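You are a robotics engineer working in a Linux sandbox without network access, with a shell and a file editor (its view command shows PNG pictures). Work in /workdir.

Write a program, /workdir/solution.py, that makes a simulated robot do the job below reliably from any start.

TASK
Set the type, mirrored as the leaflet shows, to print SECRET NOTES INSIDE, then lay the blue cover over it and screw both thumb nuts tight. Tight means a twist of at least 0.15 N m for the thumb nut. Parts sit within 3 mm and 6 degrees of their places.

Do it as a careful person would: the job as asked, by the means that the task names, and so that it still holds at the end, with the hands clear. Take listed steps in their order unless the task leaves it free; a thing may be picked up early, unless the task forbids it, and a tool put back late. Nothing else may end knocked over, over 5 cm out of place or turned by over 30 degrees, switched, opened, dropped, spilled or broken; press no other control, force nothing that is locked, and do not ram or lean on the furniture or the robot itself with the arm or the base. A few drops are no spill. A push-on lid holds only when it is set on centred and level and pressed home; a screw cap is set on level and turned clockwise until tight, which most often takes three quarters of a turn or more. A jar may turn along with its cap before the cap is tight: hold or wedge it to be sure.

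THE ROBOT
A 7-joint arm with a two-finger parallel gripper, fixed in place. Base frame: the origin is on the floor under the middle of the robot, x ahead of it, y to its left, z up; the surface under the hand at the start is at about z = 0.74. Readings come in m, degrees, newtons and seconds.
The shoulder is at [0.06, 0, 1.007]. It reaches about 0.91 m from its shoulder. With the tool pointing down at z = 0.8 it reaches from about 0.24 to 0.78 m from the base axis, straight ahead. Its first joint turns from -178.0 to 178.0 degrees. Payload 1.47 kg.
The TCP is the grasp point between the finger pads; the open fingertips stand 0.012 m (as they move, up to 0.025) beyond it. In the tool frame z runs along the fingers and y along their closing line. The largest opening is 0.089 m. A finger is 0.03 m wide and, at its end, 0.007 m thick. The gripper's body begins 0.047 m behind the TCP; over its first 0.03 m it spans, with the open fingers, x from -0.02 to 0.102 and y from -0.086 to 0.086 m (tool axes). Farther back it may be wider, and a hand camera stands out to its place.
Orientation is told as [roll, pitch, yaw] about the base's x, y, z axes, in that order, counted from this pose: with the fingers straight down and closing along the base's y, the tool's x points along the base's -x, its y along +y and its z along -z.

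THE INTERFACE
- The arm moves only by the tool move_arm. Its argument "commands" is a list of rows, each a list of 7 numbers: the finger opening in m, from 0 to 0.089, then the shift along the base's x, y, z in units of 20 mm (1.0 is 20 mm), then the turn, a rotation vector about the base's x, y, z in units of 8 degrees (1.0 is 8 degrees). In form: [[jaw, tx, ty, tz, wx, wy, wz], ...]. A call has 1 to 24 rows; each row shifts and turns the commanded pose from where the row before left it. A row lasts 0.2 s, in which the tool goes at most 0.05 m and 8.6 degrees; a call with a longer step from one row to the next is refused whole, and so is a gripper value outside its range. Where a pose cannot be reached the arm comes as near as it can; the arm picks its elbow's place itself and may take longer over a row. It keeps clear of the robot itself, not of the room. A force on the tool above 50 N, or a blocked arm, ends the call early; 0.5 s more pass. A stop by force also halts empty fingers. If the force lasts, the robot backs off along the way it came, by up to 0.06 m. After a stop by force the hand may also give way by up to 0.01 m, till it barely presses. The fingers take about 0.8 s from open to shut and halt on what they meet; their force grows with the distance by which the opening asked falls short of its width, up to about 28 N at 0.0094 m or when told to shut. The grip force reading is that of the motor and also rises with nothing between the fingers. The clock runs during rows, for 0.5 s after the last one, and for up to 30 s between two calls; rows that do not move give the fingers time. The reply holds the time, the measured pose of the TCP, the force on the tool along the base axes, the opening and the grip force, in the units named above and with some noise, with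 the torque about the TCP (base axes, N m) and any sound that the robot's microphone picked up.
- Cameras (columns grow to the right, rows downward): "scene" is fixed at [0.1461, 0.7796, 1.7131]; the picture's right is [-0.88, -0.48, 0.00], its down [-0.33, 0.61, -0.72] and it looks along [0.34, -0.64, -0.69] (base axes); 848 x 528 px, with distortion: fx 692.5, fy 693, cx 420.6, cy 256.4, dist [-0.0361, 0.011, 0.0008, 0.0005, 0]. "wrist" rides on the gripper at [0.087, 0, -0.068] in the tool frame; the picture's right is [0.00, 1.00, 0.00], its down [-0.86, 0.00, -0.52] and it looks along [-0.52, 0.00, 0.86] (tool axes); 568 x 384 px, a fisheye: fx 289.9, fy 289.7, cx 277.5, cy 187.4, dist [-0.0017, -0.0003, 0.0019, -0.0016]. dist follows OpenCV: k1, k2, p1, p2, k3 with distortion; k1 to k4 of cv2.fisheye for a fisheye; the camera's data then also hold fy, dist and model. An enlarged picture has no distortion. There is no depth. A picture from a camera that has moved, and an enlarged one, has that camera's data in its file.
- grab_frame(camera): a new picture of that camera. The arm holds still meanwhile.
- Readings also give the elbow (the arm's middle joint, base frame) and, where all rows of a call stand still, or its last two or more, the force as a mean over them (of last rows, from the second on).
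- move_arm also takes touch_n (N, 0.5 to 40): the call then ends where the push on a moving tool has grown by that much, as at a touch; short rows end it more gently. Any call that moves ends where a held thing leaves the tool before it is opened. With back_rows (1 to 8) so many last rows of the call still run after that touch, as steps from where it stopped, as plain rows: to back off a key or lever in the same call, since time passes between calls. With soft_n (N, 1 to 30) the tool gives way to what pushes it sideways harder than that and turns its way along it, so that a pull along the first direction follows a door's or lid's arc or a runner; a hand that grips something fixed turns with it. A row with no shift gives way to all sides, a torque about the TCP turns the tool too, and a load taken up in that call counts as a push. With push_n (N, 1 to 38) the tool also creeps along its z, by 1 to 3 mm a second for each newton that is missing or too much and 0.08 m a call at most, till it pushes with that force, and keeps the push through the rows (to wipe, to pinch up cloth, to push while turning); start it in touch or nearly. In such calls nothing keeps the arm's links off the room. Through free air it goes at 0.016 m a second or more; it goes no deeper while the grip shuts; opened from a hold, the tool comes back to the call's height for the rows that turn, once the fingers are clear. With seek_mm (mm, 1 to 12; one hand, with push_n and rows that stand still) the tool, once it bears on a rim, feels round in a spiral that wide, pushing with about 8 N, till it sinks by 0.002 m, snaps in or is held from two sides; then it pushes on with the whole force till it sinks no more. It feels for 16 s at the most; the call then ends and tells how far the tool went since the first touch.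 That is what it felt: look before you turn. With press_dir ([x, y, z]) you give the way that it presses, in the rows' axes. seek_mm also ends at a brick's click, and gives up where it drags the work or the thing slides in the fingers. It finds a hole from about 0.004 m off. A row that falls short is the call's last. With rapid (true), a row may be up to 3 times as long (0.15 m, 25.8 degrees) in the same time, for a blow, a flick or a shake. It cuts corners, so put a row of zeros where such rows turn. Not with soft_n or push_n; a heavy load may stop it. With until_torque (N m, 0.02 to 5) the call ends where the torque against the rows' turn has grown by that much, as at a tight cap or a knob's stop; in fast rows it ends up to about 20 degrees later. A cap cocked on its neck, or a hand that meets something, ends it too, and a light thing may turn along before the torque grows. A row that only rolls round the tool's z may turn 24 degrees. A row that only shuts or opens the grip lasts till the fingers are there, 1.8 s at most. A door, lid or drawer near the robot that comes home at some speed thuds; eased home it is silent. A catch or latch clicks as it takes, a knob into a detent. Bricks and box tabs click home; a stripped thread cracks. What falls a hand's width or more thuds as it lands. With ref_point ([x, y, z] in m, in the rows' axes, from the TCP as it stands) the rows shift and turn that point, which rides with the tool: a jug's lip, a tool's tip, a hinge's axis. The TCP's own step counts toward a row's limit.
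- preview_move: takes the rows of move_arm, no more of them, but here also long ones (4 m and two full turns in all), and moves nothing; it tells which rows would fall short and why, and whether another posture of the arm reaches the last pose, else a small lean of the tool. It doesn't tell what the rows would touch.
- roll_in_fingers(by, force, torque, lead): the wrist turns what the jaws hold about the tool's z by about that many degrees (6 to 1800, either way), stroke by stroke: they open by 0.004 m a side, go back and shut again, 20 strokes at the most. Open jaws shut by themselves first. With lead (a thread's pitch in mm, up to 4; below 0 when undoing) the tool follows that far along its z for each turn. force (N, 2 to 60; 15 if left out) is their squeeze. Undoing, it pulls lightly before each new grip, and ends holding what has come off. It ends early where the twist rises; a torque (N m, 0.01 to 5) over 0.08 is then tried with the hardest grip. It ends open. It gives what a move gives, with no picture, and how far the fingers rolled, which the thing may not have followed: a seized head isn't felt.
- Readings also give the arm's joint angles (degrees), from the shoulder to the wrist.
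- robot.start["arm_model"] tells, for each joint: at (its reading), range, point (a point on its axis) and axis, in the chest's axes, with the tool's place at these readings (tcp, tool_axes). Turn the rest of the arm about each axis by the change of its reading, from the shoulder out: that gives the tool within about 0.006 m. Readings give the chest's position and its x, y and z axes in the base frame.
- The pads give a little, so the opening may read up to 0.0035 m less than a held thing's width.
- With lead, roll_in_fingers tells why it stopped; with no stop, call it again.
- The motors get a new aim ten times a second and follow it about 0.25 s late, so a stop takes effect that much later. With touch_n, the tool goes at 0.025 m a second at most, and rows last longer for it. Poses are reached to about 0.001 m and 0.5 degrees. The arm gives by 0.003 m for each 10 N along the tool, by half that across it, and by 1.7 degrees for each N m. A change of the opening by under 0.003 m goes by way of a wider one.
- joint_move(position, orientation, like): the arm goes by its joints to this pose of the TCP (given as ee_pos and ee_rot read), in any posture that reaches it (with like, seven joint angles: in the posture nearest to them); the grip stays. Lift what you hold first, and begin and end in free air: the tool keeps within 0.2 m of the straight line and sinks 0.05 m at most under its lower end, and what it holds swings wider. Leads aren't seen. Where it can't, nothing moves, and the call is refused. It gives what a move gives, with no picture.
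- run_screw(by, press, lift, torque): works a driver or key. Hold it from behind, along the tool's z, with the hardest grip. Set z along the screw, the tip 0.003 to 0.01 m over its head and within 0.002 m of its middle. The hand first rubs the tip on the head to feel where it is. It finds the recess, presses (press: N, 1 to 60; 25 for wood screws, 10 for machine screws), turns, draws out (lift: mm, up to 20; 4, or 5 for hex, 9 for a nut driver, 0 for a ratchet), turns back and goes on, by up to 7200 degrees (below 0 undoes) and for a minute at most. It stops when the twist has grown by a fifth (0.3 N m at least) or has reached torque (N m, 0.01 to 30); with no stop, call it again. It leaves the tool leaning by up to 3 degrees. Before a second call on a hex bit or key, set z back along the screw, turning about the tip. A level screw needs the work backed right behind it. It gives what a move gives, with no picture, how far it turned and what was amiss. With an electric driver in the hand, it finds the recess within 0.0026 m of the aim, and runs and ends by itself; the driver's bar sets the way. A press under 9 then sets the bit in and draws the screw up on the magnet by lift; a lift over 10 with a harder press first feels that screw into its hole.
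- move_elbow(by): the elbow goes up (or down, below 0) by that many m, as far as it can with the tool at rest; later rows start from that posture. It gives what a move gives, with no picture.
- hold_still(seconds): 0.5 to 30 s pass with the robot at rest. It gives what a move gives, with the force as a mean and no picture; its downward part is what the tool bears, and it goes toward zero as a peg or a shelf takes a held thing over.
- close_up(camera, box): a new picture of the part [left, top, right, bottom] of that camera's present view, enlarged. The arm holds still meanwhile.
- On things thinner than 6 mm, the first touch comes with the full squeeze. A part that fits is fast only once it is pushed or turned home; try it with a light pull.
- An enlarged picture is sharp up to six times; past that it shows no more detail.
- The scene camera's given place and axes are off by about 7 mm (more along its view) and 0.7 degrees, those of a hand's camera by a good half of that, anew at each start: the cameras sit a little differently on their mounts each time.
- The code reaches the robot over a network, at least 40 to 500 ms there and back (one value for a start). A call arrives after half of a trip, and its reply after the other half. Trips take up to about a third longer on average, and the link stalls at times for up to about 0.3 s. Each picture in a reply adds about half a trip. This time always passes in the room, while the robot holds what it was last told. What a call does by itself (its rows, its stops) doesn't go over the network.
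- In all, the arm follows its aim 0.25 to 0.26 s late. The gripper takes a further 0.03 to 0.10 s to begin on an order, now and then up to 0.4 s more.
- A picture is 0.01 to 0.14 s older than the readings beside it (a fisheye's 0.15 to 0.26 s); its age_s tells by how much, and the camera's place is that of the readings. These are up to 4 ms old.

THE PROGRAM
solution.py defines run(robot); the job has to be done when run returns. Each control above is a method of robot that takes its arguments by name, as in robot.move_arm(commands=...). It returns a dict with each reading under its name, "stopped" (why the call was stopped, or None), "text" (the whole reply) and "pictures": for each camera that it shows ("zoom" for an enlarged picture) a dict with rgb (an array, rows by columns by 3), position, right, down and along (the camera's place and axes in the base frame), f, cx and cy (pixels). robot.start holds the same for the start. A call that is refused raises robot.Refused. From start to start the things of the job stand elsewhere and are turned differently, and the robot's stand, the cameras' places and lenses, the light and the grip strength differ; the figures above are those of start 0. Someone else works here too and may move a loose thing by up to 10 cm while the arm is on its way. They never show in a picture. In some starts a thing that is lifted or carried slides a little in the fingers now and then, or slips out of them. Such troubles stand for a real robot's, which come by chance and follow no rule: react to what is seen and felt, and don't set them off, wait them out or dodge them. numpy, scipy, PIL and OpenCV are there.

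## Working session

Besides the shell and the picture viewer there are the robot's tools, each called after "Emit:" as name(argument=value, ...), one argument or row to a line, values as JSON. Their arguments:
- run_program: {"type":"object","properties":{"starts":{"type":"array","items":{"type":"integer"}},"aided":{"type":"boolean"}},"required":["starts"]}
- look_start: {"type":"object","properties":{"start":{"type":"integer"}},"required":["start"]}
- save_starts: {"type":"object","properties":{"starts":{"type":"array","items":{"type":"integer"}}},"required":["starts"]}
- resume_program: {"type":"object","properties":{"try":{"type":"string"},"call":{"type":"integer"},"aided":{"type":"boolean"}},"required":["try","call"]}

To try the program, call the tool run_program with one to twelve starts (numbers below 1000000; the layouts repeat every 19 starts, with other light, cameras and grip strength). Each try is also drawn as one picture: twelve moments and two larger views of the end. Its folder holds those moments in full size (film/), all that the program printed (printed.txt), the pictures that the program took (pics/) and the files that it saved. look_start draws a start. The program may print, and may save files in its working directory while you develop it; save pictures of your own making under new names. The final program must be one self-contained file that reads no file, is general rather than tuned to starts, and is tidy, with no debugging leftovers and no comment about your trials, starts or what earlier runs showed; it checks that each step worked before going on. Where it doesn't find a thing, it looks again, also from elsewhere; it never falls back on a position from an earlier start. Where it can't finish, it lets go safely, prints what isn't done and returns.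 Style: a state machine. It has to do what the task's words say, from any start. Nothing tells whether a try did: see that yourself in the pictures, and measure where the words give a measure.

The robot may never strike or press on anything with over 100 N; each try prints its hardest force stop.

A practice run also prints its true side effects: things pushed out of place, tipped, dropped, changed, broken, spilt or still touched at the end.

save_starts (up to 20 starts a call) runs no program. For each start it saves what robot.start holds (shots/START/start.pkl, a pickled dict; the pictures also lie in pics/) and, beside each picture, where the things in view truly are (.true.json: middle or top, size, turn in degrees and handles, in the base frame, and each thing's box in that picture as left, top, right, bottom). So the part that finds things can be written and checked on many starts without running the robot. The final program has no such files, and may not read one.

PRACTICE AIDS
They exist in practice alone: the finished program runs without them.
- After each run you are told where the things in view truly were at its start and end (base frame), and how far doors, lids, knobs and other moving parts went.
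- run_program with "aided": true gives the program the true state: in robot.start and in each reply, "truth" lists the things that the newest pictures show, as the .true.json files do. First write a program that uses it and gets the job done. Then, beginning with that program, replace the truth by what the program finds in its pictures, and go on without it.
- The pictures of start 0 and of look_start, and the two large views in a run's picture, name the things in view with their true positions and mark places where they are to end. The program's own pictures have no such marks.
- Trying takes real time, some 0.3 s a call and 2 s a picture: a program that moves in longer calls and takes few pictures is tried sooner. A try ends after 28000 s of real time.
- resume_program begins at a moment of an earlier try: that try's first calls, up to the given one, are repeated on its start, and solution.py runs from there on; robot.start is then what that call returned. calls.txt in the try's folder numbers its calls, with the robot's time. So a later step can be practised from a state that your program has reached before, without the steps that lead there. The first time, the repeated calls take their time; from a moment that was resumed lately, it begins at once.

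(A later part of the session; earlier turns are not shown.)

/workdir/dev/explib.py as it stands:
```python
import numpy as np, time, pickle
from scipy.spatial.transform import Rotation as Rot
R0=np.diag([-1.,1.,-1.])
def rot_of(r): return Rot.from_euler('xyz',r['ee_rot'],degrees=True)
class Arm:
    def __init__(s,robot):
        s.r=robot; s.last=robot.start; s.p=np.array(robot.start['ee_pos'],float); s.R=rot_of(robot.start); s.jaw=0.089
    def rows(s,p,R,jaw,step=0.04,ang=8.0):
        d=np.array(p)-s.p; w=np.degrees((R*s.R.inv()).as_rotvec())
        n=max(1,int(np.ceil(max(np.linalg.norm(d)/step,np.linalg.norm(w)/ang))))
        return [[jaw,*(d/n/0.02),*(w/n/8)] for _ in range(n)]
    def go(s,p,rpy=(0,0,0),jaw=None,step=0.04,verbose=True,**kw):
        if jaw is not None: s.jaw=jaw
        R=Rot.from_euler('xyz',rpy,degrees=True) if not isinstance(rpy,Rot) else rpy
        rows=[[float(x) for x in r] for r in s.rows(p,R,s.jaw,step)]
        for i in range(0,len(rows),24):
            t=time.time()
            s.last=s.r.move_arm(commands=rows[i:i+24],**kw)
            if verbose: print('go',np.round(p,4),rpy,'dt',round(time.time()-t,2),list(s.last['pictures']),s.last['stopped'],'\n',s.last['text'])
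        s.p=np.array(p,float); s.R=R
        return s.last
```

Emit:
run_program(
  starts=[0],
  aided=true,
)

```text
start 0: the program ran to its end; ended at 17 s after 18 calls; force stops 0; side effects: none; picture: runs/003_start0/film.png
truly, at the start (base frame, m): type block middle [0.598, -0.277, 0.756], turned 78.0 degrees; type block middle [0.784, -0.298, 0.756], turned -27.0 degrees; type block middle [0.314, 0.116, 0.756], turned 59.0 degrees; type block middle [0.737, -0.199, 0.756], turned 88.0 degrees; type block middle [0.561, -0.201, 0.756], turned -162.0 degrees; type block middle [0.53, 0.168, 0.756], turned -27.0 degrees; type block middle [0.59, -0.415, 0.756], turned 105.0 degrees; type block middle [0.634, -0.183, 0.756], turned 121.0 degrees; type block middle [0.651, 0.155, 0.756], turned -9.0 degrees; type block middle [0.681, 0.26, 0.756], turned -79.0 degrees; type block middle [0.517, -0.286, 0.756], turned -123.0 degrees; type block middle [0.596, 0.161, 0.756], turned 16.0 degrees; type block middle [0.631, -0.325, 0.756], turned 61.0 degrees; type block middle [0.596, 0.338, 0.756], turned -25.0 degrees; type block middle [0.418, -0.056, 0.756], turned -143.0 degrees; type block middle [0.479, 0.176, 0.756], turned -101.0 degrees
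truly, at the end (base frame, m): type block middle [0.784, -0.298, 0.756], turned -27.0 degrees; type block middle [0.314, 0.116, 0.756], turned 59.0 degrees; type block middle [0.737, -0.199, 0.756], turned 88.0 degrees; type block middle [0.53, 0.168, 0.756], turned -27.0 degrees; type block middle [0.59, -0.415, 0.756], turned 105.0 degrees; type block middle [0.634, -0.183, 0.756], turned 121.0 degrees; type block middle [0.651, 0.155, 0.756], turned -9.0 degrees; type block middle [0.681, 0.26, 0.756], turned -79.0 degrees; type block middle [0.596, 0.161, 0.756], turned 16.0 degrees; type block middle [0.631, -0.325, 0.756], turned 61.0 degrees; type block middle [0.596, 0.338, 0.756], turned -25.0 degrees; type block middle [0.418, -0.056, 0.756], turned -143.0 degrees; type block middle [0.479, 0.176, 0.756], turned -101.0 degrees; type block middle [0.74, 0.304, 0.756], turned 161.0 degrees; slotted cover middle [0.719, -0.02, 0.754], turned -96.0 degrees; thumb nut middle [0.747, 0.258, 0.746], turned 18.0 degrees
aches the last pose from here)', 'would fall short': 'row 1 (row 1: joint 7 at its end (1 is at the shoulder); short by 0.138 m and 0.0 degrees; no clear posture reaches the last pose from here)', 'truth': [{'name': 'type block', 'centre': [0.598, -0.277, 0.756], 'size': [0.019, 0.023, 0.032], 'yaw': 78.0, 'tilt': 0, 'foot_top_z': [0.74, 0.771]}, {'name': 'type block', 'centre': [0.784, -0.298, 0.756], 'size': [0.019, 0.023, 0.032], 'yaw': -27.0, 'tilt': 0, 'foot_top_z': [0.74, 0.771]}, {'name': 'type block', 'centre': [0.314, 0.116, 0.756], 'size': [0.019, 0.023, 0.032], 'yaw': 59.0, 'tilt': 0, 'foot_top_z': [0.74, 0.771]}, {'name': 'type block', 'centre': [0.737, -0.199, 0.756], 'size': [0.019, 0.023, 0.032], 'yaw': 88.0, 'tilt': 0, 'foot_top_z':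 [0.74, 0.771]}, {'name': 'type block', 'centre': [0.561, -0.201, 0.756], 'size': [0.019, 0.023, 0.032], 'yaw': -162.0, 'tilt': 0, 'foot_top_z': [0.74, 0.771]}, {'name': 'type block', 'centre': [0.53, 0.168, 0.756], 'size': [0.019, 0.023, 0.032], 'yaw': -27.0, 'tilt': 0, 'foot_top_z': [0.74, 0.771]}, {'name': 'type block', 'centre': [0.59, -0.415, 0.756], 'size': [0.019, 0.023, 0.032], 'yaw': 105.0, 'tilt': 0, 'foot_top_z': [0.74, 0.771]}, {'name': 'type block', 'centre': [0.634, -0.183, 0.756], 'size': [0.019, 0.023, 0.032], 'yaw': 121.0, 'tilt': 0, 'foot_top_z': [0.74, 0.771]}, {'name': 'type block', 'centre': [0.651, 0.155, 0.756], 'size': [0.019, 0.023, 0.032], 'yaw': -9.0, 'tilt': 0, 'foot_top_z': [0.74, 0.771]}, {'name': 'type block', 'centre': [0.681, 0.26, 0.756], 'size': [0.019, 0.023, 0.032], 'yaw': -79.0, 'tilt': 0, 'foot_top_z': [0.74, 0.771]}, {'name': 'type block', 'centre': [0.517, -0.286, 0.756], 'size': [0.019, 0.023, 0.032], 'yaw': -123.0, 'tilt': 0, 'foot_top_z': [0.74, 0.771]}, {'name': 'type block', 'centre': [0.596, 0.161, 0.756], 'size': [0.019, 0.023, 0.032], 'yaw': 16.0, 'tilt': 0, 'foot_top_z': [0.74, 0.771]}, {'name': 'type block', 'centre': [0.631, -0.325, 0.756], 'size': [0.019, 0.023, 0.032], 'yaw': 61.0, 'tilt': 0, 'foot_top_z': [0.74, 0.771]}, {'name': 'type block', 'centre': [0.596, 0.338, 0.756], 'size': [0.019, 0.023, 0.032], 'yaw': -25.0, 'tilt': 0, 'foot_top_z': [0.74, 0.771]}, {'name': 'type block', 'centre': [0.418, -0.056, 0.756], 'size': [0.019, 0.023, 0.032], 'yaw': -143.0, 'tilt': 0, 'foot_top_z': [0.74, 0.771]}, {'name': 'type block', 'centre': [0.479, 0.176, 0.756], 'size': [0.019, 0.023, 0.032], 'yaw': -101.0, 'tilt': 0, 'foot_top_z': [0.74, 0.771]}], 'pictures': {}}
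```

```bash
cd /workdir; ls -la runs/003_start0 runs/003_start0/pics; cat runs/003_start0/calls.txt; cut -c1-700 runs/003_start0/printed.txt | head -150
```

```text
runs/003_start0:
total 1156
drwxr-xr-x 4 agent agent    4096 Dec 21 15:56 .
drwxr-xr-x 4 agent agent    4096 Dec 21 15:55 ..
-rw-r--r-- 1 agent agent     335 Jan  1  1970 calls.txt
drwxr-xr-x 2 agent agent    4096 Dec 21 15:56 film
-rw-r--r-- 1 agent agent 1149224 Jan  1  1970 film.png
drwxr-xr-x 2 agent agent    4096 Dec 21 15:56 pics
-rw-r--r-- 1 agent agent    5833 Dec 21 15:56 printed.txt
-rw-r--r-- 1 agent agent    2386 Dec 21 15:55 solution.py

runs/003_start0/pics:
total 5372
drwxr-xr-x 2 agent agent   4096 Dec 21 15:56 .
drwxr-xr-x 4 agent agent   4096 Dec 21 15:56 ..
-rw-r--r-- 1 agent agent    276 Jan  1  1970 000_scene.json
-rw-r--r-- 1 agent agent 569390 Jan  1  1970 000_scene.png
-rw-r--r-- 1 agent agent    275 Jan  1  1970 000_wrist.json
-rw-r--r-- 1 agent agent 278775 Jan  1  1970 000_wrist.png
-rw-r--r-- 1 agent agent    200 Jan  1  1970 001_zoom.json
-rw-r--r-- 1 agent agent 605892 Jan  1  1970 001_zoom.png
-rw-r--r-- 1 agent agent    200 Jan  1  1970 002_zoom.json
-rw-r--r-- 1 agent agent 570953 Jan  1  1970 002_zoom.png
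-rw-r--r-- 1 agent agent    201 Jan  1  1970 003_zoom.json
-rw-r--r-- 1 agent agent 499023 Jan  1  1970 003_zoom.png
-rw-r--r-- 1 agent agent    272 Jan  1  1970 005_wrist.json
-rw-r--r-- 1 agent agent 286580 Jan  1  1970 005_wrist.png
-rw-r--r-- 1 agent agent    196 Jan  1  1970 007_zoom.json
-rw-r--r-- 1 agent agent 370455 Jan  1  1970 007_zoom.png
-rw-r--r-- 1 agent agent    274 Jan  1  1970 009_wrist.json
-rw-r--r-- 1 agent agent 276383 Jan  1  1970 009_wrist.png
-rw-r--r-- 1 agent agent    196 Jan  1  1970 010_zoom.json
-rw-r--r-- 1 agent agent 349145 Jan  1  1970 010_zoom.png
-rw-r--r-- 1 agent agent    197 Jan  1  1970 011_zoom.json
-rw-r--r-- 1 agent agent 323645 Jan  1  1970 011_zoom.png
-rw-r--r-- 1 agent agent    276 Jan  1  1970 013_wrist.json
-rw-r--r-- 1 agent agent 283957 Jan  1  1970 013_wrist.png
-rw-r--r-- 1 agent agent    197 Jan  1  1970 015_zoom.json
-rw-r--r-- 1 agent agent 383966 Jan  1  1970 015_zoom.png
-rw-r--r-- 1 agent agent    273 Jan  1  1970 018_wrist.json
-rw-r--r-- 1 agent agent 276537 Jan  1  1970 018_wrist.png
-rw-r--r-- 1 agent agent    195 Jan  1  1970 020_zoom.json
-rw-r--r-- 1 agent agent 328357 Jan  1  1970 020_zoom.png
1 0.2 s close_up
2 0.7 s close_up
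3 1.2 s close_up
4 4.8 s move_arm
5 5.0 s grab_frame
6 5.5 s close_up
7 7.1 s move_arm
8 7.4 s grab_frame
9 8.0 s close_up
10 8.5 s close_up
11 10.1 s move_arm
12 10.4 s grab_frame
13 10.9 s close_up
14 13.7 s move_arm
15 15.7 s move_arm
16 16.0 s grab_frame
17 16.5 s close_up
18 17.0 s preview_move
['Refused', 'start']
1.94 times; it has an f, cx and cy of its own
{'position': array([0.1461, 0.7796, 1.7131]), 'right': array([-0.8796, -0.4757,  0.    ]), 'down': array([-0.3288,  0.6079, -0.7227]), 'along': array([ 0.3438, -0.6357, -0.6911]), 'f': 1340.3, 'cx': 776.3, 'cy': 344.6, 'age_s': 0.043, 'rgb': (527, 848, 3)}
go [ 0.56 -0.02  0.95] (0, 0, 0) dt 1.84 [] None 
 time: 4.8
ee_pos: [0.5588, -0.0199, 0.9493]
ee_rot: [0.0, 0.0, 0.0]
contact_force: [-0.2, 0.0, -0.3]
ft_torque: [0.01, 0.0, 0.0]
width: 0.0888
finger_force: 0.1
joint angles: [20.9, 7.1, -24.3, 112.1, 3.3, 61.4, 175.3]
elbow: [0.1462, 0.0118, 1.2896]
joints allow a turn about the tool's z of: [0.0, -350.0]
chest position: [-0.0, 0.0, 1.0068]
chest axes: [[1.0, 0.0001, 0.0], [-0.0001, 1.0, 0.0], [0.0, 0.0, 1.0]]
taken
{'position': array([ 0.4715, -0.02  ,  1.0171]), 'right': array([-6.0e-04,  1.0e+00, -1.2e-03]), 'down': array([0.8556, 0.0012, 0.5176]), 'along': array([ 5.176e-01, -8.000e-04, -8.556e-01]), 'f': 512.9, 'cx': 277.8, 'cy': 310.8, 'age_s': 0.212, 'rgb': (568, 568, 3)}
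go [ 0.56 -0.02  0.85] (0, 0, 0) dt 0.95 [] None 
 time: 7.1
ee_pos: [0.5606, -0.02, 0.8516]
ee_rot: [0.0, 0.1, 0.0]
contact_force: [0.0, 0.4, -0.4]
ft_torque: [0.0, 0.0, -0.04]
width: 0.0888
finger_force: 0.0
joint angles: [19.5, 15.5, -22.8, 119.0, 8.2, 47.0, 171.9]
elbow: [0.1855, 0.0216, 1.2748]
joints allow a turn about the tool's z of: [40.0, -360.0]
chest position: [-0.0, 0.0, 1.0068]
chest axes: [[1.0, 0.0, 0.0], [0.0, 1.0, 0.0], [0.0, 0.0, 1.0]]
{'position': array([ 0.4733, -0.0197,  0.9194]), 'right': array([-5.e-04,  1.e+00, -1.e-03]), 'down': array([0.8558, 0.001 , 0.5174]), 'along': array([ 5.174e-01, -6.000e-04, -8.558e-01]), 'f': 1708.4, 'cx': 283.8, 'cy': 316.5, 'age_s': 0.202, 'rgb': (568, 568, 3)}
go [ 0.67 -0.02  0.86] (0, 0, 0) dt 0.86 [] None 
 time: 10.1
ee_pos: [0.6703, -0.0193, 0.8598]
ee_rot: [0.0, 0.1, 0.0]
contact_force: [0.6, 0.3, 1.1]
ft_torque: [0.0, 0.01, 0.02]
width: 0.0888
finger_force: 0.0
joint angles: [14.2, 34.8, -20.5, 88.8, 13.5, 58.9, 170.1]
elbow: [0.2682, 0.0313, 1.2201]
joints allow a turn about the tool's z of: [20.0, -360.0]
chest position: [-0.0, 0.0, 1.0068]
chest axes: [[1.0, 0.0, 0.0], [0.0, 1.0, 0.0], [0.0, 0.0, 1.0]]
go [0.596 0.161 0.86 ] (0, 0, 0) dt 1.6 [] None 
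 time: 13.7
ee_pos: [0.5949, 0.1604, 0.8587]
ee_rot: [0.0, 0.0, 0.0]
contact_force: [0.0, -0.5, -1.1]
ft_torque: [0.0, -0.02, 0.03]
width: 0.0888
finger_force: 0.1
joint angles: [61.5, 35.4, -53.3, 102.9, 32.9, 58.7, 175.3]
elbow: [0.1886, 0.1507, 1.2296]
joints allow a turn about the tool's z of: [10.0, -360.0]
chest position: [-0.0, 0.0, 1.0068]
chest axes: [[1.0, 0.0, 0.0], [0.0, 1.0, 0.0], [0.0, 0.0, 1.0]]
go [0.596 0.161 0.81 ] (0, 0, 0) dt 1.24 [] None 
 time: 15.7
ee_pos: [0.5935, 0.1609, 0.8101]
ee_rot: [0.0, 0.0, 0.0]
contact_force: [-0.3, -0.4, -1.0]
ft_torque: [-0.03, -0.02, 0.02]
width: 0.0888
finger_force: 0.1
joint angles: [59.2, 39.4, -49.4, 104.9, 37.0, 53.3, 173.0]
elbow: [0.202, 0.1619, 1.213]
joints allow a turn about the tool's z of: [10.0, -360.0]
chest position: [-0.0, 0.0, 1.0068]
chest axes: [[1.0, 0.0, 0.0], [0.0, 1.0, 0.0], [0.0, 0.0, 1.0]]
{'stopped': None, 'text': 'would fall short: row 1 (row 1: joint 7 at its end (1 is at the shoulder); short by 0.138 m and 0.0 degrees; no clear posture reaches the last pose from here)', 'would fall short': 'row 1 (row 1: joint 7 at its end (1 is at the shoulder); short by 0.138 m and 0.0 degrees; no clear posture reaches the last pose from here)', 'truth': [{'name': 'type block', 'centre': [0.598, -0.277, 0.756], 'size': [0.019, 0.023, 0.032], 'yaw': 78.0, 'tilt': 0, 'foot_top_z': [0.74, 0.771]}, {'name': 'type block', 'centre': [0.784, -0.298, 0.756], 'size': [0.019, 0.023, 0.032], 'yaw': -27.0, 'tilt': 0, 'foot_top_z': [0.74, 0.771]}, {'name': 'type block', 'centre': [0.314, 0.116, 0.756
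```

View /workdir/runs/003_start0/pics/001_zoom.png

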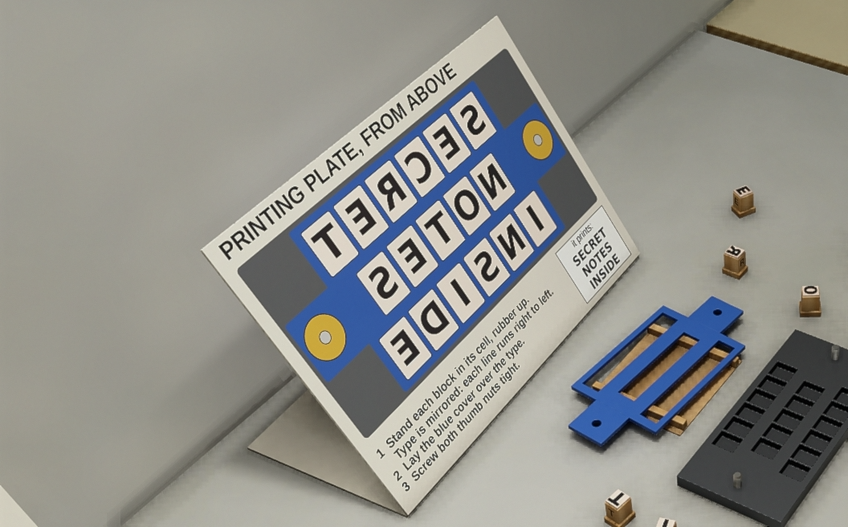

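View /workdir/runs/003_start0/pics/002_zoom.png

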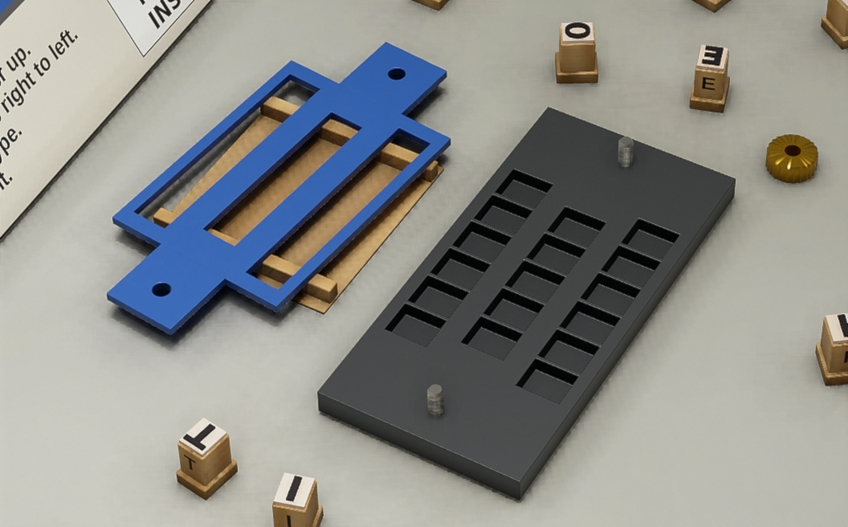

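View /workdir/runs/003_start0/pics/003_zoom.png

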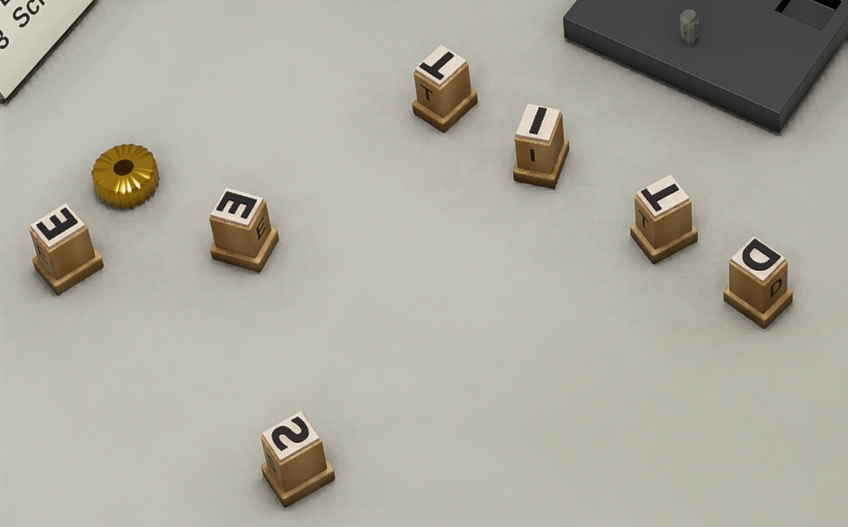

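```bash
cd /workdir; cat > dev/mont.py <<'EOF'
import sys
from PIL import Image, ImageDraw
def mont(files,out,cols=3,scale=1.0):
    ims=[Image.open(f).convert('RGB') for f in files]
    ims=[i.resize((int(i.width*scale),int(i.height*scale)),Image.LANCZOS) if scale!=1 else i for i in ims]
    w=max(i.width for i in ims);h=max(i.height for i in ims)
    rows=(len(ims)+cols-1)//cols
    W=Image.new('RGB',(w*cols,h*rows))
    d=ImageDraw.Draw(W)
    for k,i in enumerate(ims):
        W.paste(i,((k%cols)*w,(k//cols)*h)); d.text(((k%cols)*w+3,(k//cols)*h+3),files[k].split('/')[-1],fill=(255,0,255))
    W.save(out)
if __name__=='__main__':
    mont(sys.argv[4:],sys.argv[1],int(sys.argv[2]),float(sys.argv[3]))
EOF
P=runs/003_start0/pics; python3 dev/mont.py dev/m.png 3 1 $P/005_wrist.png $P/009_wrist.png $P/018_wrist.png $P/007_zoom.png $P/010_zoom.png $P/011_zoom.png $P/013_wrist.png $P/015_zoom.png $P/020_zoom.png
```

```text
(no output)
```

View /workdir/dev/m.png

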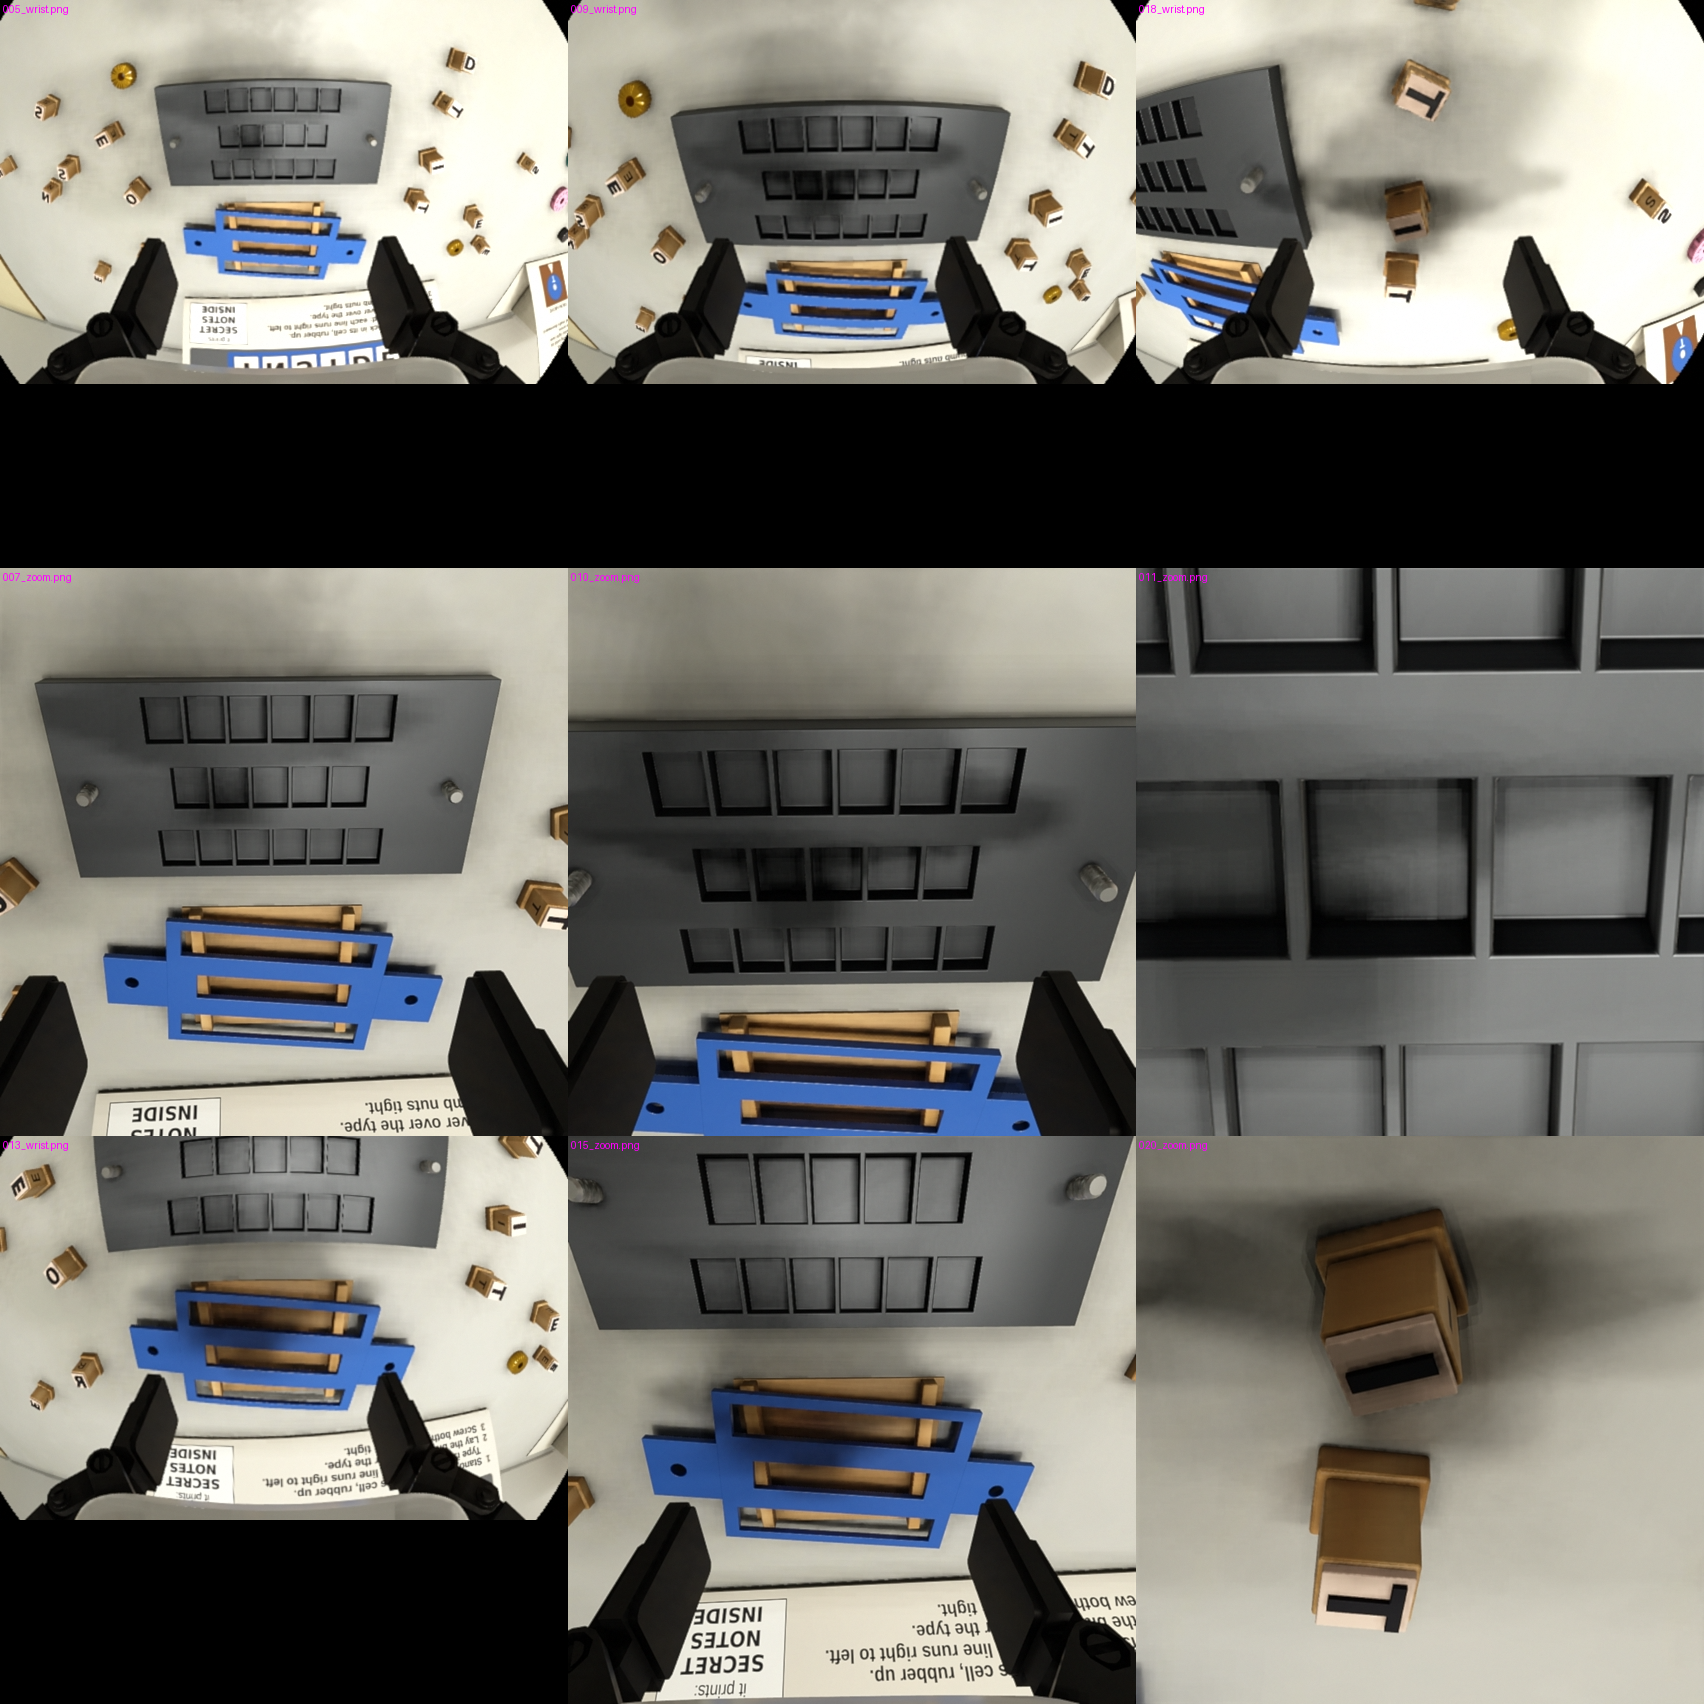

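```bash
cd /workdir; cat >> dev/explib.py <<'EOF'
    def jm(s,p,yaw,pitch=0):
        az=np.degrees(np.arctan2(p[1],p[0]-0.06))
        q7=(az-yaw+180+180)%360-180
        s.last=s.r.joint_move(position=[float(x) for x in p],orientation=[0,pitch,yaw],like=[az,20,0,100,0,70,q7])
        print('jm',p,yaw,s.last['text'])
        s.p=np.array(p,float); s.R=Rot.from_euler('xyz',[0,pitch,yaw],degrees=True)
    def pix(s,P):
        R=rot_of(s.last).as_matrix()@R0; c=np.array(s.last['ee_pos'])+R@[0.087,0,-0.068]
        A=np.array([[0,1,0],[-0.8558,0,-0.5172],[-0.5172,0,0.8558]])@R.T
        q=(np.atleast_2d(P)-c)@A.T
        r=np.hypot(q[:,0],q[:,1]); th=np.arctan2(r,q[:,2])
        return np.c_[277.5+289.9*th*q[:,0]/r,187.4+289.7*th*q[:,1]/r]
    def zoom(s,P,half,name=''):
        u,v=s.pix(P)[0]
        box=[int(max(0,u-half)),int(max(0,v-half)),int(min(568,u+half)),int(min(384,v+half))]
        r=s.r.close_up(camera='wrist',box=box)
        z=r['pictures']['zoom']
        print('zoom',name,box,r['text'],z['f'],z['cx'],z['cy'],z['rgb'].shape,z['position'], [ (t['name'],t['centre'],t['size'],t['yaw']) for t in r.get('truth',[]) if t['name']!='type block'])
        return r
EOF
cat dev/explib.py > solution.py; cat >> solution.py <<'EOF'
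def run(robot):
    a=Arm(robot)
    a.jm([0.56,-0.02,0.95],90)
    P=np.array([0.595,-0.02,0.75])
    def tcp_for(P,yaw,h,back):
        d=np.array([np.cos(np.radians(yaw)),np.sin(np.radians(yaw)),0])
        return P-d*back+[0,0,h]
    for yaw in (60,90,135,180,-135,-90,-60):
        a.go(tcp_for(P,yaw,0.14,-0.01),(0,0,yaw))
        a.zoom(P,170,'plate')
    B=np.array([0.596,0.338,0.756])
    a.go([0.596,0.338,0.90],(0,0,-60))
    for yaw in (-60,-115,-160):
        a.go(tcp_for(B,yaw,0.08,-0.03),(0,0,yaw))
        a.zoom(B,47,'S')
    for yaw in (155,110,65):
        a.go(tcp_for(B,yaw,0.08,-0.03),(0,0,yaw))
        a.zoom(B,47,'S')
    N=np.array([0.535,-0.16,0.746])
    a.go([0.535,-0.16,0.92],(0,0,65))
    for yaw in (65,180,-90):
        a.go(tcp_for(N,yaw,0.09,-0.02),(0,0,yaw))
        a.zoom(N,47,'nut')
    C=np.array([0.719,-0.02,0.754])
    for yaw in (-90,-40):
        a.go(tcp_for(C,yaw,0.15,0.0),(0,0,yaw))
        a.zoom(C,170,'cover')
    a.go([0.5,0,0.9],(0,0,-90))
    for k in range(4):
        e=np.array([0.5,0,0.9])-a.last['ee_pos']
        a.go(a.p+e,(0,0,-90))
    a.go([0.45,0.05,0.80],(0,0,-90))
    for jaw in (0.06,0.04,0.03,0.02,0.0):
        a.go(a.p,(0,0,-90),jaw=jaw)
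        r=robot.grab_frame(camera='wrist')
        a.go([0.45,0.05,0.775],(0,0,-90),verbose=False)
        a.go([0.45,0.05,0.745],(0,0,-90),step=0.003,touch_n=3)
        a.p=np.array(a.last['ee_pos'])
        a.go([0.45,0.05,0.80],(0,0,-90))
EOF
```

```text
(no output)
```

Emit:
run_program(
  starts=[0],
  aided=true,
)

```text
start 0: the program ran to its end; ended at 95 s after 70 calls; force stops 0; side effects: none; picture: runs/004_start0/film.png
truly, at the start (base frame, m): type block middle [0.598, -0.277, 0.756], turned 78.0 degrees; type block middle [0.784, -0.298, 0.756], turned -27.0 degrees; type block middle [0.314, 0.116, 0.756], turned 59.0 degrees; type block middle [0.737, -0.199, 0.756], turned 88.0 degrees; type block middle [0.561, -0.201, 0.756], turned -162.0 degrees; type block middle [0.53, 0.168, 0.756], turned -27.0 degrees; type block middle [0.59, -0.415, 0.756], turned 105.0 degrees; type block middle [0.634, -0.183, 0.756], turned 121.0 degrees; type block middle [0.651, 0.155, 0.756], turned -9.0 degrees; type block middle [0.681, 0.26, 0.756], turned -79.0 degrees; type block middle [0.517, -0.286, 0.756], turned -123.0 degrees; type block middle [0.596, 0.161, 0.756], turned 16.0 degrees; type block middle [0.631, -0.325, 0.756], turned 61.0 degrees; type block middle [0.596, 0.338, 0.756], turned -25.0 degrees; type block middle [0.418, -0.056, 0.756], turned -143.0 degrees; type block middle [0.479, 0.176, 0.756], turned -101.0 degrees
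truly, at the end (base frame, m): type block middle [0.784, -0.298, 0.756], turned -27.0 degrees; type block middle [0.314, 0.116, 0.756], turned 59.0 degrees; type block middle [0.737, -0.199, 0.756], turned 88.0 degrees; type block middle [0.53, 0.168, 0.756], turned -27.0 degrees; type block middle [0.59, -0.415, 0.756], turned 105.0 degrees; type block middle [0.634, -0.183, 0.756], turned 121.0 degrees; type block middle [0.651, 0.155, 0.756], turned -9.0 degrees; type block middle [0.681, 0.26, 0.756], turned -79.0 degrees; type block middle [0.596, 0.161, 0.756], turned 16.0 degrees; type block middle [0.596, 0.338, 0.756], turned -25.0 degrees; type block middle [0.418, -0.056, 0.756], turned -143.0 degrees; type block middle [0.479, 0.176, 0.756], turned -101.0 degrees; type block middle [0.74, 0.304, 0.756], turned 161.0 degrees; slotted cover middle [0.719, -0.02, 0.754], turned -96.0 degrees; thumb nut middle [0.747, 0.258, 0.746], turned 18.0 degrees; printing plate middle [0.57, -0.02, 0.756], turned -90.0 degrees
7, 0.0087, 1.2878]
joints allow a turn about the tool's z of: [300.0, -100.0]
chest position: [-0.0, 0.0, 1.0068]
chest axes: [[1.0, 0.0, 0.0], [0.0, 1.0, 0.0], [0.0, 0.0, 1.0]]
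stopped in row 5: the force on the tool changed by as much as was asked; the commanded pose now lies on the row's line, as far along as the tool got
go [0.45 0.05 0.8 ] (0, 0, -90) dt 1.33 [] None 
 time: 89.1
ee_pos: [0.4495, 0.05, 0.8013]
ee_rot: [0.3, 0.1, -89.9]
contact_force: [0.8, -0.2, 0.0]
ft_torque: [0.02, 0.03, -0.03]
width: 0.02
finger_force: 0.0
joint angles: [2.1, 3.1, 5.2, 144.9, -0.4, 31.8, -82.5]
elbow: [0.1295, 0.0087, 1.2953]
joints allow a turn about the tool's z of: [260.0, -90.0]
chest position: [-0.0, 0.0, 1.0068]
chest axes: [[1.0, 0.0, 0.0], [0.0, 1.0, 0.0], [0.0, 0.0, 1.0]]
go [0.45 0.05 0.8 ] (0, 0, -90) dt 0.89 [] None 
 time: 90.5
ee_pos: [0.4495, 0.0499, 0.801]
ee_rot: [0.1, 0.1, -89.9]
contact_force: [0.5, 0.4, 0.9]
mean force: [-0.08, -0.12, -0.08]
ft_torque: [0.03, 0.01, 0.01]
width: 0.0
finger_force: 23.0
joint angles: [2.0, 3.2, 5.2, 144.8, -0.4, 31.9, -82.5]
elbow: [0.1295, 0.0087, 1.2953]
joints allow a turn about the tool's z of: [260.0, -90.0]
chest position: [-0.0, 0.0, 1.0068]
chest axes: [[1.0, 0.0, 0.0], [0.0, 1.0, 0.0], [0.0, 0.0, 1.0]]
go [0.45  0.05  0.745] (0, 0, -90) dt 1.13 [] stopped in row 6: the force on the tool changed by as much as was asked; the commanded pose now lies on the row's line, as far along as the tool got 
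 time: 94.1
ee_pos: [0.4493, 0.0505, 0.7643]
ee_rot: [0.1, 0.1, -89.9]
contact_force: [-0.1, 0.9, 0.2]
ft_torque: [-0.01, 0.0, -0.02]
width: 0.0
finger_force: 22.6
joint angles: [2.2, 9.4, 4.9, 145.3, -1.8, 25.2, -81.4]
elbow: [0.1585, 0.0068, 1.2862]
joints allow a turn about the tool's z of: [300.0, -100.0]
chest position: [-0.0, 0.0, 1.0068]
chest axes: [[1.0, 0.0, 0.0], [0.0, 1.0, 0.0], [0.0, 0.0, 1.0]]
stopped in row 6: the force on the tool changed by as much as was asked; the commanded pose now lies on the row's line, as far along as the tool got
go [0.45 0.05 0.8 ] (0, 0, -90) dt 1.35 [] None 
 time: 95.2
ee_pos: [0.4485, 0.0485, 0.8009]
ee_rot: [0.2, 0.1, -89.9]
contact_force: [-0.6, -0.4, 0.3]
ft_torque: [0.0, -0.01, -0.02]
width: 0.0
finger_force: 22.4
joint angles: [1.7, 3.0, 5.3, 145.1, -0.4, 31.7, -82.6]
elbow: [0.1287, 0.0099, 1.2962]
joints allow a turn about the tool's z of: [260.0, -90.0]
chest position: [-0.0001, 0.0, 1.0068]
chest axes: [[1.0, 0.0, 0.0001], [0.0, 1.0, 0.0], [-0.0001, 0.0, 1.0]]
```

```bash
cd /workdir; grep -E "^(go|jm|zoom|ee_pos|ee_rot|width| time)" runs/004_start0/printed.txt | cut -c1-330 | awk '/^(go|jm|zoom)/{printf "\n"} {printf "%s ", $0}' | cut -c1-330 | sed 's/stopped in row.*got/TOUCH/'; ls runs/004_start0/pics/*.png | tr '\n' ' '
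```

```text
jm [0.56, -0.02, 0.95] 90 time: 2.8 ee_pos: [0.5597, -0.0213, 0.95] ee_rot: [0.0, 0.2, 89.9] width: 0.0888 
go [ 0.6    -0.0113  0.89  ] (0, 0, 60) dt 1.24 [] None   time: 5.2 ee_pos: [0.5991, -0.0105, 0.891] ee_rot: [0.1, 0.0, 60.0] width: 0.0888 
zoom plate [105, 0, 445, 301] 1.22 times; it has an f, cx and cy of its own 353.6 289.5 357.0 (568, 568, 3) [ 0.5557 -0.0856  0.9586] [] 
go [ 0.595 -0.01   0.89 ] (0, 0, 90) dt 1.23 [] None   time: 7.3 ee_pos: [0.5945, -0.01, 0.8909] ee_rot: [0.1, 0.1, 90.0] width: 0.0888 
zoom plate [106, 0, 446, 302] 1.22 times; it has an f, cx and cy of its own 353.6 287.2 356.1 (568, 568, 3) [ 0.594  -0.0967  0.9587] [] 
go [ 0.5879 -0.0129  0.89  ] (0, 0, 135) dt 1.36 [] None   time: 9.8 ee_pos: [0.5874, -0.013, 0.8897] ee_rot: [0.2, 0.2, 135.2] width: 0.0888 
zoom plate [106, 0, 446, 302] 1.22 times; it has an f, cx and cy of its own 353.6 287.2 356.1 (568, 568, 3) [ 0.6482 -0.0739  0.958 ] [] 
go [ 0.585 -0.02   0.89 ] (0, 0, 180) dt 1.38 [] None   time: 12.4 ee_pos: [0.5841, -0.0198, 0.8901] ee_rot: [0.0, -0.1, -179.8] width: 0.0888 
zoom plate [107, 0, 447, 301] 1.22 times; it has an f, cx and cy of its own 353.7 284.9 356.7 (568, 568, 3) [ 0.6704 -0.0198  0.9577] [] 
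go [ 0.5879 -0.0271  0.89  ] (0, 0, -135) dt 1.34 [] None   time: 15.0 ee_pos: [0.5878, -0.0281, 0.8903] ee_rot: [0.2, -0.2, -134.8] width: 0.0888 
zoom plate [106, 0, 446, 300] 1.22 times; it has an f, cx and cy of its own 353.6 287.2 357.7 (568, 568, 3) [0.6481 0.0336 0.9578] [] 
go [ 0.595 -0.03   0.89 ] (0, 0, -90) dt 1.4 [] None   time: 17.5 ee_pos: [0.5954, -0.031, 0.8908] ee_rot: [0.0, -0.1, -89.9] width: 0.0888 
zoom plate [106, 0, 446, 300] 1.22 times; it has an f, cx and cy of its own 353.6 287.2 357.7 (568, 568, 3) [0.5948 0.0556 0.9583] [] 
go [ 0.6    -0.0287  0.89  ] (0, 0, -60) dt 1.08 [] None   time: 19.6 ee_pos: [0.5997, -0.0296, 0.8904] ee_rot: [-0.1, -0.2, -60.0] width: 0.0888 
zoom plate [108, 0, 448, 301] 1.22 times; it has an f, cx and cy of its own 353.7 282.7 356.7 (568, 568, 3) [0.5561 0.0458 0.9578] [] 
go [0.596 0.338 0.9  ] (0, 0, -60) dt 1.66 [] None   time: 22.9 ee_pos: [0.5958, 0.3369, 0.8992] ee_rot: [-0.1, -0.3, -60.2] width: 0.0888 
go [0.611 0.312 0.836] (0, 0, -60) dt 0.95 [] None   time: 24.3 ee_pos: [0.6102, 0.3106, 0.8368] ee_rot: [0.0, -0.1, -60.1] width: 0.0888 
zoom S [232, 87, 326, 181] 5.71 times; it has an f, cx and cy of its own 1656.7 274.5 604.4 (568, 568, 3) [0.5667 0.3859 0.9041] [] 
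go [0.5833 0.3108 0.836 ] (0, 0, -115) dt 1.09 [] None   time: 27.1 ee_pos: [0.5834, 0.3106, 0.8354] ee_rot: [-0.1, 0.0, -115.3] width: 0.0888 
zoom S [230, 89, 324, 183] 5.74 times; it has an f, cx and cy of its own 1663.2 286.8 593.3 (568, 568, 3) [0.6197 0.3889 0.9036] [] 
go [0.5678 0.3277 0.836 ] (0, 0, -160) dt 1.04 [] None   time: 29.6 ee_pos: [0.5672, 0.3265, 0.8366] ee_rot: [0.1, 0.0, -160.1] width: 0.0888 
zoom S [228, 87, 322, 181] 5.71 times; it has an f, cx and cy of its own 1656.7 299.1 604.4 (568, 568, 3) [0.648  0.3562 0.9043] [] 
go [0.5688 0.3507 0.836 ] (0, 0, 155) dt 1.26 [] None   time: 32.2 ee_pos: [0.5689, 0.3501, 0.8362] ee_rot: [0.0, -0.2, 155.0] width: 0.0888 
zoom S [229, 89, 323, 183] 5.74 times; it has an f, cx and cy of its own 1663.2 292.8 593.3 (568, 568, 3) [0.6471 0.3138 0.9036] [] 
go [0.5857 0.3662 0.836 ] (0, 0, 110) dt 1.04 [] None   time: 34.7 ee_pos: [0.5849, 0.366, 0.8359] ee_rot: [0.1, -0.1, 109.9] width: 0.0888 
zoom S [228, 89, 322, 183] 5.73 times; it has an f, cx and cy of its own 1661.0 299.1 593.2 (568, 568, 3) [0.6143 0.2843 0.904 ] [] 
go [0.6087 0.3652 0.836 ] (0, 0, 65) dt 1.16 [] None   time: 37.3 ee_pos: [0.608, 0.3644, 0.8359] ee_rot: [0.1, -0.1, 65.0] width: 0.0888 
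zoom S [229, 90, 323, 184] 5.74 times; it has an f, cx and cy of its own 1663.2 293.2 587.3 (568, 568, 3) [0.5713 0.2861 0.9033] [] 
go [ 0.535 -0.16   0.92 ] (0, 0, 65) dt 1.78 [] None   time: 41.4 ee_pos: [0.5329, -0.1616, 0.9195] ee_rot: [0.2, -0.2, 65.2] width: 0.0888 
go [ 0.5435 -0.1419  0.836 ] (0, 0, 65) dt 1.32 [] None   time: 43.0 ee_pos: [0.5422, -0.1417, 0.8358] ee_rot: [0.2, -0.1, 65.2] width: 0.0888 
zoom nut [228, 99, 322, 193] 5.80 times; it has an f, cx and cy of its own 1681.0 299.0 535.2 (568, 568, 3) [ 0.5054 -0.2203  0.9038] [] 
go [ 0.515 -0.16   0.836] (0, 0, 180) dt 1.76 [] None   time: 47.4 ee_pos: [0.5136, -0.161, 0.8369] ee_rot: [-0.3, 0.0, 180.0] width: 0.0888 
zoom nut [229, 96, 323, 190] 5.78 times; it has an f, cx and cy of its own 1676.6 292.9 552.7 (568, 568, 3) [ 0.6    -0.1614  0.9044] [] 
go [ 0.535 -0.18   0.836] (0, 0, -90) dt 1.46 [] None   time: 51.2 ee_pos: [0.5344, -0.1804, 0.8369] ee_rot: [0.0, -0.2, -89.8] width: 0.0888 
zoom nut [231, 97, 325, 191] 5.78 times; it has an f, cx and cy of its own 1676.6 280.8 546.3 (568, 568, 3) [ 0.5342 -0.0936  0.904 ] [] 
go [ 0.719 -0.02   0.904] (0, 0, -90) dt 1.05 [] None   time: 53.9 ee_pos: [0.7175, -0.0235, 0.9018] ee_rot: [-0.2, -0.3, -90.0] width: 0.0888 
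zoom cover [110, 0, 450, 305] 1.22 times; it has an f, cx and cy of its own 353.6 278.1 353.7 (568, 568, 3) [0.7173 0.0634 0.9696] [] 
go [ 0.719 -0.02   0.904] (0, 0, -40) dt 1.0 [] None   time: 56.6 ee_pos: [0.7189, -0.0207, 0.9039] ee_rot: [0.0, 0.0, -40.1] width: 0.0888 
zoom cover [108, 0, 448, 309] 1.22 times; it has an f, cx and cy of its own 353.7 282.7 350.0 (568, 568, 3) [0.6521 0.0344 0.9718] [] 
go [0.5 0.  0.9] (0, 0, -90) dt 1.1 [] None   time: 59.5 ee_pos: [0.4985, -0.0013, 0.8989] ee_rot: [-0.1, -0.2, -90.0] width: 0.0888 
go [0.5015 0.0013 0.9011] (0, 0, -90) dt 1.01 [] None   time: 60.6 ee_pos: [0.5, -0.0003, 0.9006] ee_rot: [-0.2, -0.2, -89.9] width: 0.0888 
go [0.5015 0.0016 0.9005] (0, 0, -90) dt 0.56 [] None   time: 61.6 ee_pos: [0.5, 0.0008, 0.9003] ee_rot: [-0.1, -0.2, -89.9] width: 0.0888 
go [5.015e-01 8.000e-04 9.002e-01] (0, 0, -90) dt 0.5 [] None   time: 62.7 ee_pos: [0.5003, -0.0004, 0.9002] ee_rot: [-0.2, -0.2, -89.9] width: 0.0888 
go [0.5012 0.0012 0.9   ] (0, 0, -90) dt 0.57 [] None   time: 63.7 ee_pos: [0.4998, 0.0007, 0.9004] ee_rot: [-0.1, -0.2, -89.9] width: 0.0888 
go [0.45 0.05 0.8 ] (0, 0, -90) dt 0.88 [] None   time: 65.4 ee_pos: [0.4497, 0.049, 0.799] ee_rot: [0.0, 0.0, -89.9] width: 0.0888 
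go [0.45 0.05 0.8 ] (0, 0, -90) dt 1.2 [] None   time: 66.8 ee_pos: [0.4493, 0.0489, 0.7999] ee_rot: [0.0, 0.0, -89.9] width: 0.0603 
go [0.45  0.05  0.745] (0, 0, -90) dt 1.04 [] TOUCH   time: 70.6 ee_pos: [0.449, 0.0498, 0.7611] ee_rot: [0.0, 0.0, -89.9] width: 0.0603 
go [0.45 0.05 0.8 ] (0, 0, -90) dt 1.16 [] None   time: 71.7 ee_pos: [0.4495, 0.0502, 0.7997] ee_rot: [0.1, 0.1, -89.9] width: 0.0603 
go [0.45 0.05 0.8 ] (0, 0, -90) dt 0.64 [] None   time: 72.9 ee_pos: [0.4498, 0.05, 0.7999] ee_rot: [0.1, 0.1, -89.9] width: 0.04 
go [0.45  0.05  0.745] (0, 0, -90) dt 1.03 [] TOUCH   time: 76.5 ee_pos: [0.4512, 0.0501, 0.7641] ee_rot: [0.0, 0.0, -89.9] width: 0.04 
go [0.45 0.05 0.8 ] (0, 0, -90) dt 1.24 [] None   time: 77.5 ee_pos: [0.4497, 0.0496, 0.8015] ee_rot: [0.2, 0.1, -89.9] width: 0.04 
go [0.45 0.05 0.8 ] (0, 0, -90) dt 0.82 [] None   time: 78.8 ee_pos: [0.4499, 0.0497, 0.8016] ee_rot: [0.1, 0.1, -89.9] width: 0.0301 
go [0.45  0.05  0.745] (0, 0, -90) dt 0.97 [] TOUCH   time: 82.3 ee_pos: [0.4499, 0.0494, 0.765] ee_rot: [0.1, 0.0, -89.9] width: 0.0301 
go [0.45 0.05 0.8 ] (0, 0, -90) dt 1.23 [] None   time: 83.3 ee_pos: [0.4495, 0.0509, 0.8004] ee_rot: [0.2, 0.1, -89.9] width: 0.0301 
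go [0.45 0.05 0.8 ] (0, 0, -90) dt 0.64 [] None   time: 84.6 ee_pos: [0.4496, 0.0509, 0.8003] ee_rot: [0.1, 0.1, -89.9] width: 0.02 
go [0.45  0.05  0.745] (0, 0, -90) dt 0.98 [] TOUCH   time: 88.0 ee_pos: [0.4502, 0.05, 0.7654] ee_rot: [0.1, 0.0, -89.9] width: 0.02 
go [0.45 0.05 0.8 ] (0, 0, -90) dt 1.33 [] None   time: 89.1 ee_pos: [0.4495, 0.05, 0.8013] ee_rot: [0.3, 0.1, -89.9] width: 0.02 
go [0.45 0.05 0.8 ] (0, 0, -90) dt 0.89 [] None   time: 90.5 ee_pos: [0.4495, 0.0499, 0.801] ee_rot: [0.1, 0.1, -89.9] width: 0.0 
go [0.45  0.05  0.745] (0, 0, -90) dt 1.13 [] TOUCH   time: 94.1 ee_pos: [0.4493, 0.0505, 0.7643] ee_rot: [0.1, 0.1, -89.9] width: 0.0 
go [0.45 0.05 0.8 ] (0, 0, -90) dt 1.35 [] None   time: 95.2 ee_pos: [0.4485, 0.0485, 0.8009] ee_rot: [0.2, 0.1, -89.9] width: 0.0 
runs/004_start0/pics/000_scene.png runs/004_start0/pics/000_wrist.png runs/004_start0/pics/004_zoom.png runs/004_start0/pics/006_zoom.png runs/004_start0/pics/008_zoom.png runs/004_start0/pics/011_zoom.png runs/004_start0/pics/013_zoom.png runs/004_start0/pics/015_zoom.png runs/004_start0/pics/018_zoom.png runs/004_start0/pics/022_zoom.png runs/004_start0/pics/024_zoom.png runs/004_start0/pics/027_zoom.png runs/004_start0/pics/029_zoom.png runs/004_start0/pics/031_zoom.png runs/004_start0/pics/034_zoom.png runs/004_start0/pics/038_zoom.png runs/004_start0/pics/041_zoom.png runs/004_start0/pics/043_zoom.png runs/004_start0/pics/046_zoom.png runs/004_start0/pics/048_zoom.png runs/004_start0/pics/058_wrist.png runs/004_start0/pics/064_wrist.png runs/004_start0/pics/070_wrist.png runs/004_start0/pics/076_wrist.png runs/004_start0/pics/082_wrist.png 
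```

```bash
cd /workdir; P=runs/004_start0/pics; python3 dev/mont.py dev/m.png 3 1 $P/022_zoom.png $P/024_zoom.png $P/027_zoom.png $P/029_zoom.png $P/031_zoom.png $P/034_zoom.png $P/038_zoom.png $P/041_zoom.png $P/043_zoom.png;  python3 dev/mont.py dev/m2.png 3 1 $P/004_zoom.png $P/006_zoom.png $P/011_zoom.png $P/015_zoom.png $P/046_zoom.png $P/048_zoom.png $P/058_wrist.png $P/076_wrist.png $P/082_wrist.png
```

```text
(no output)
```

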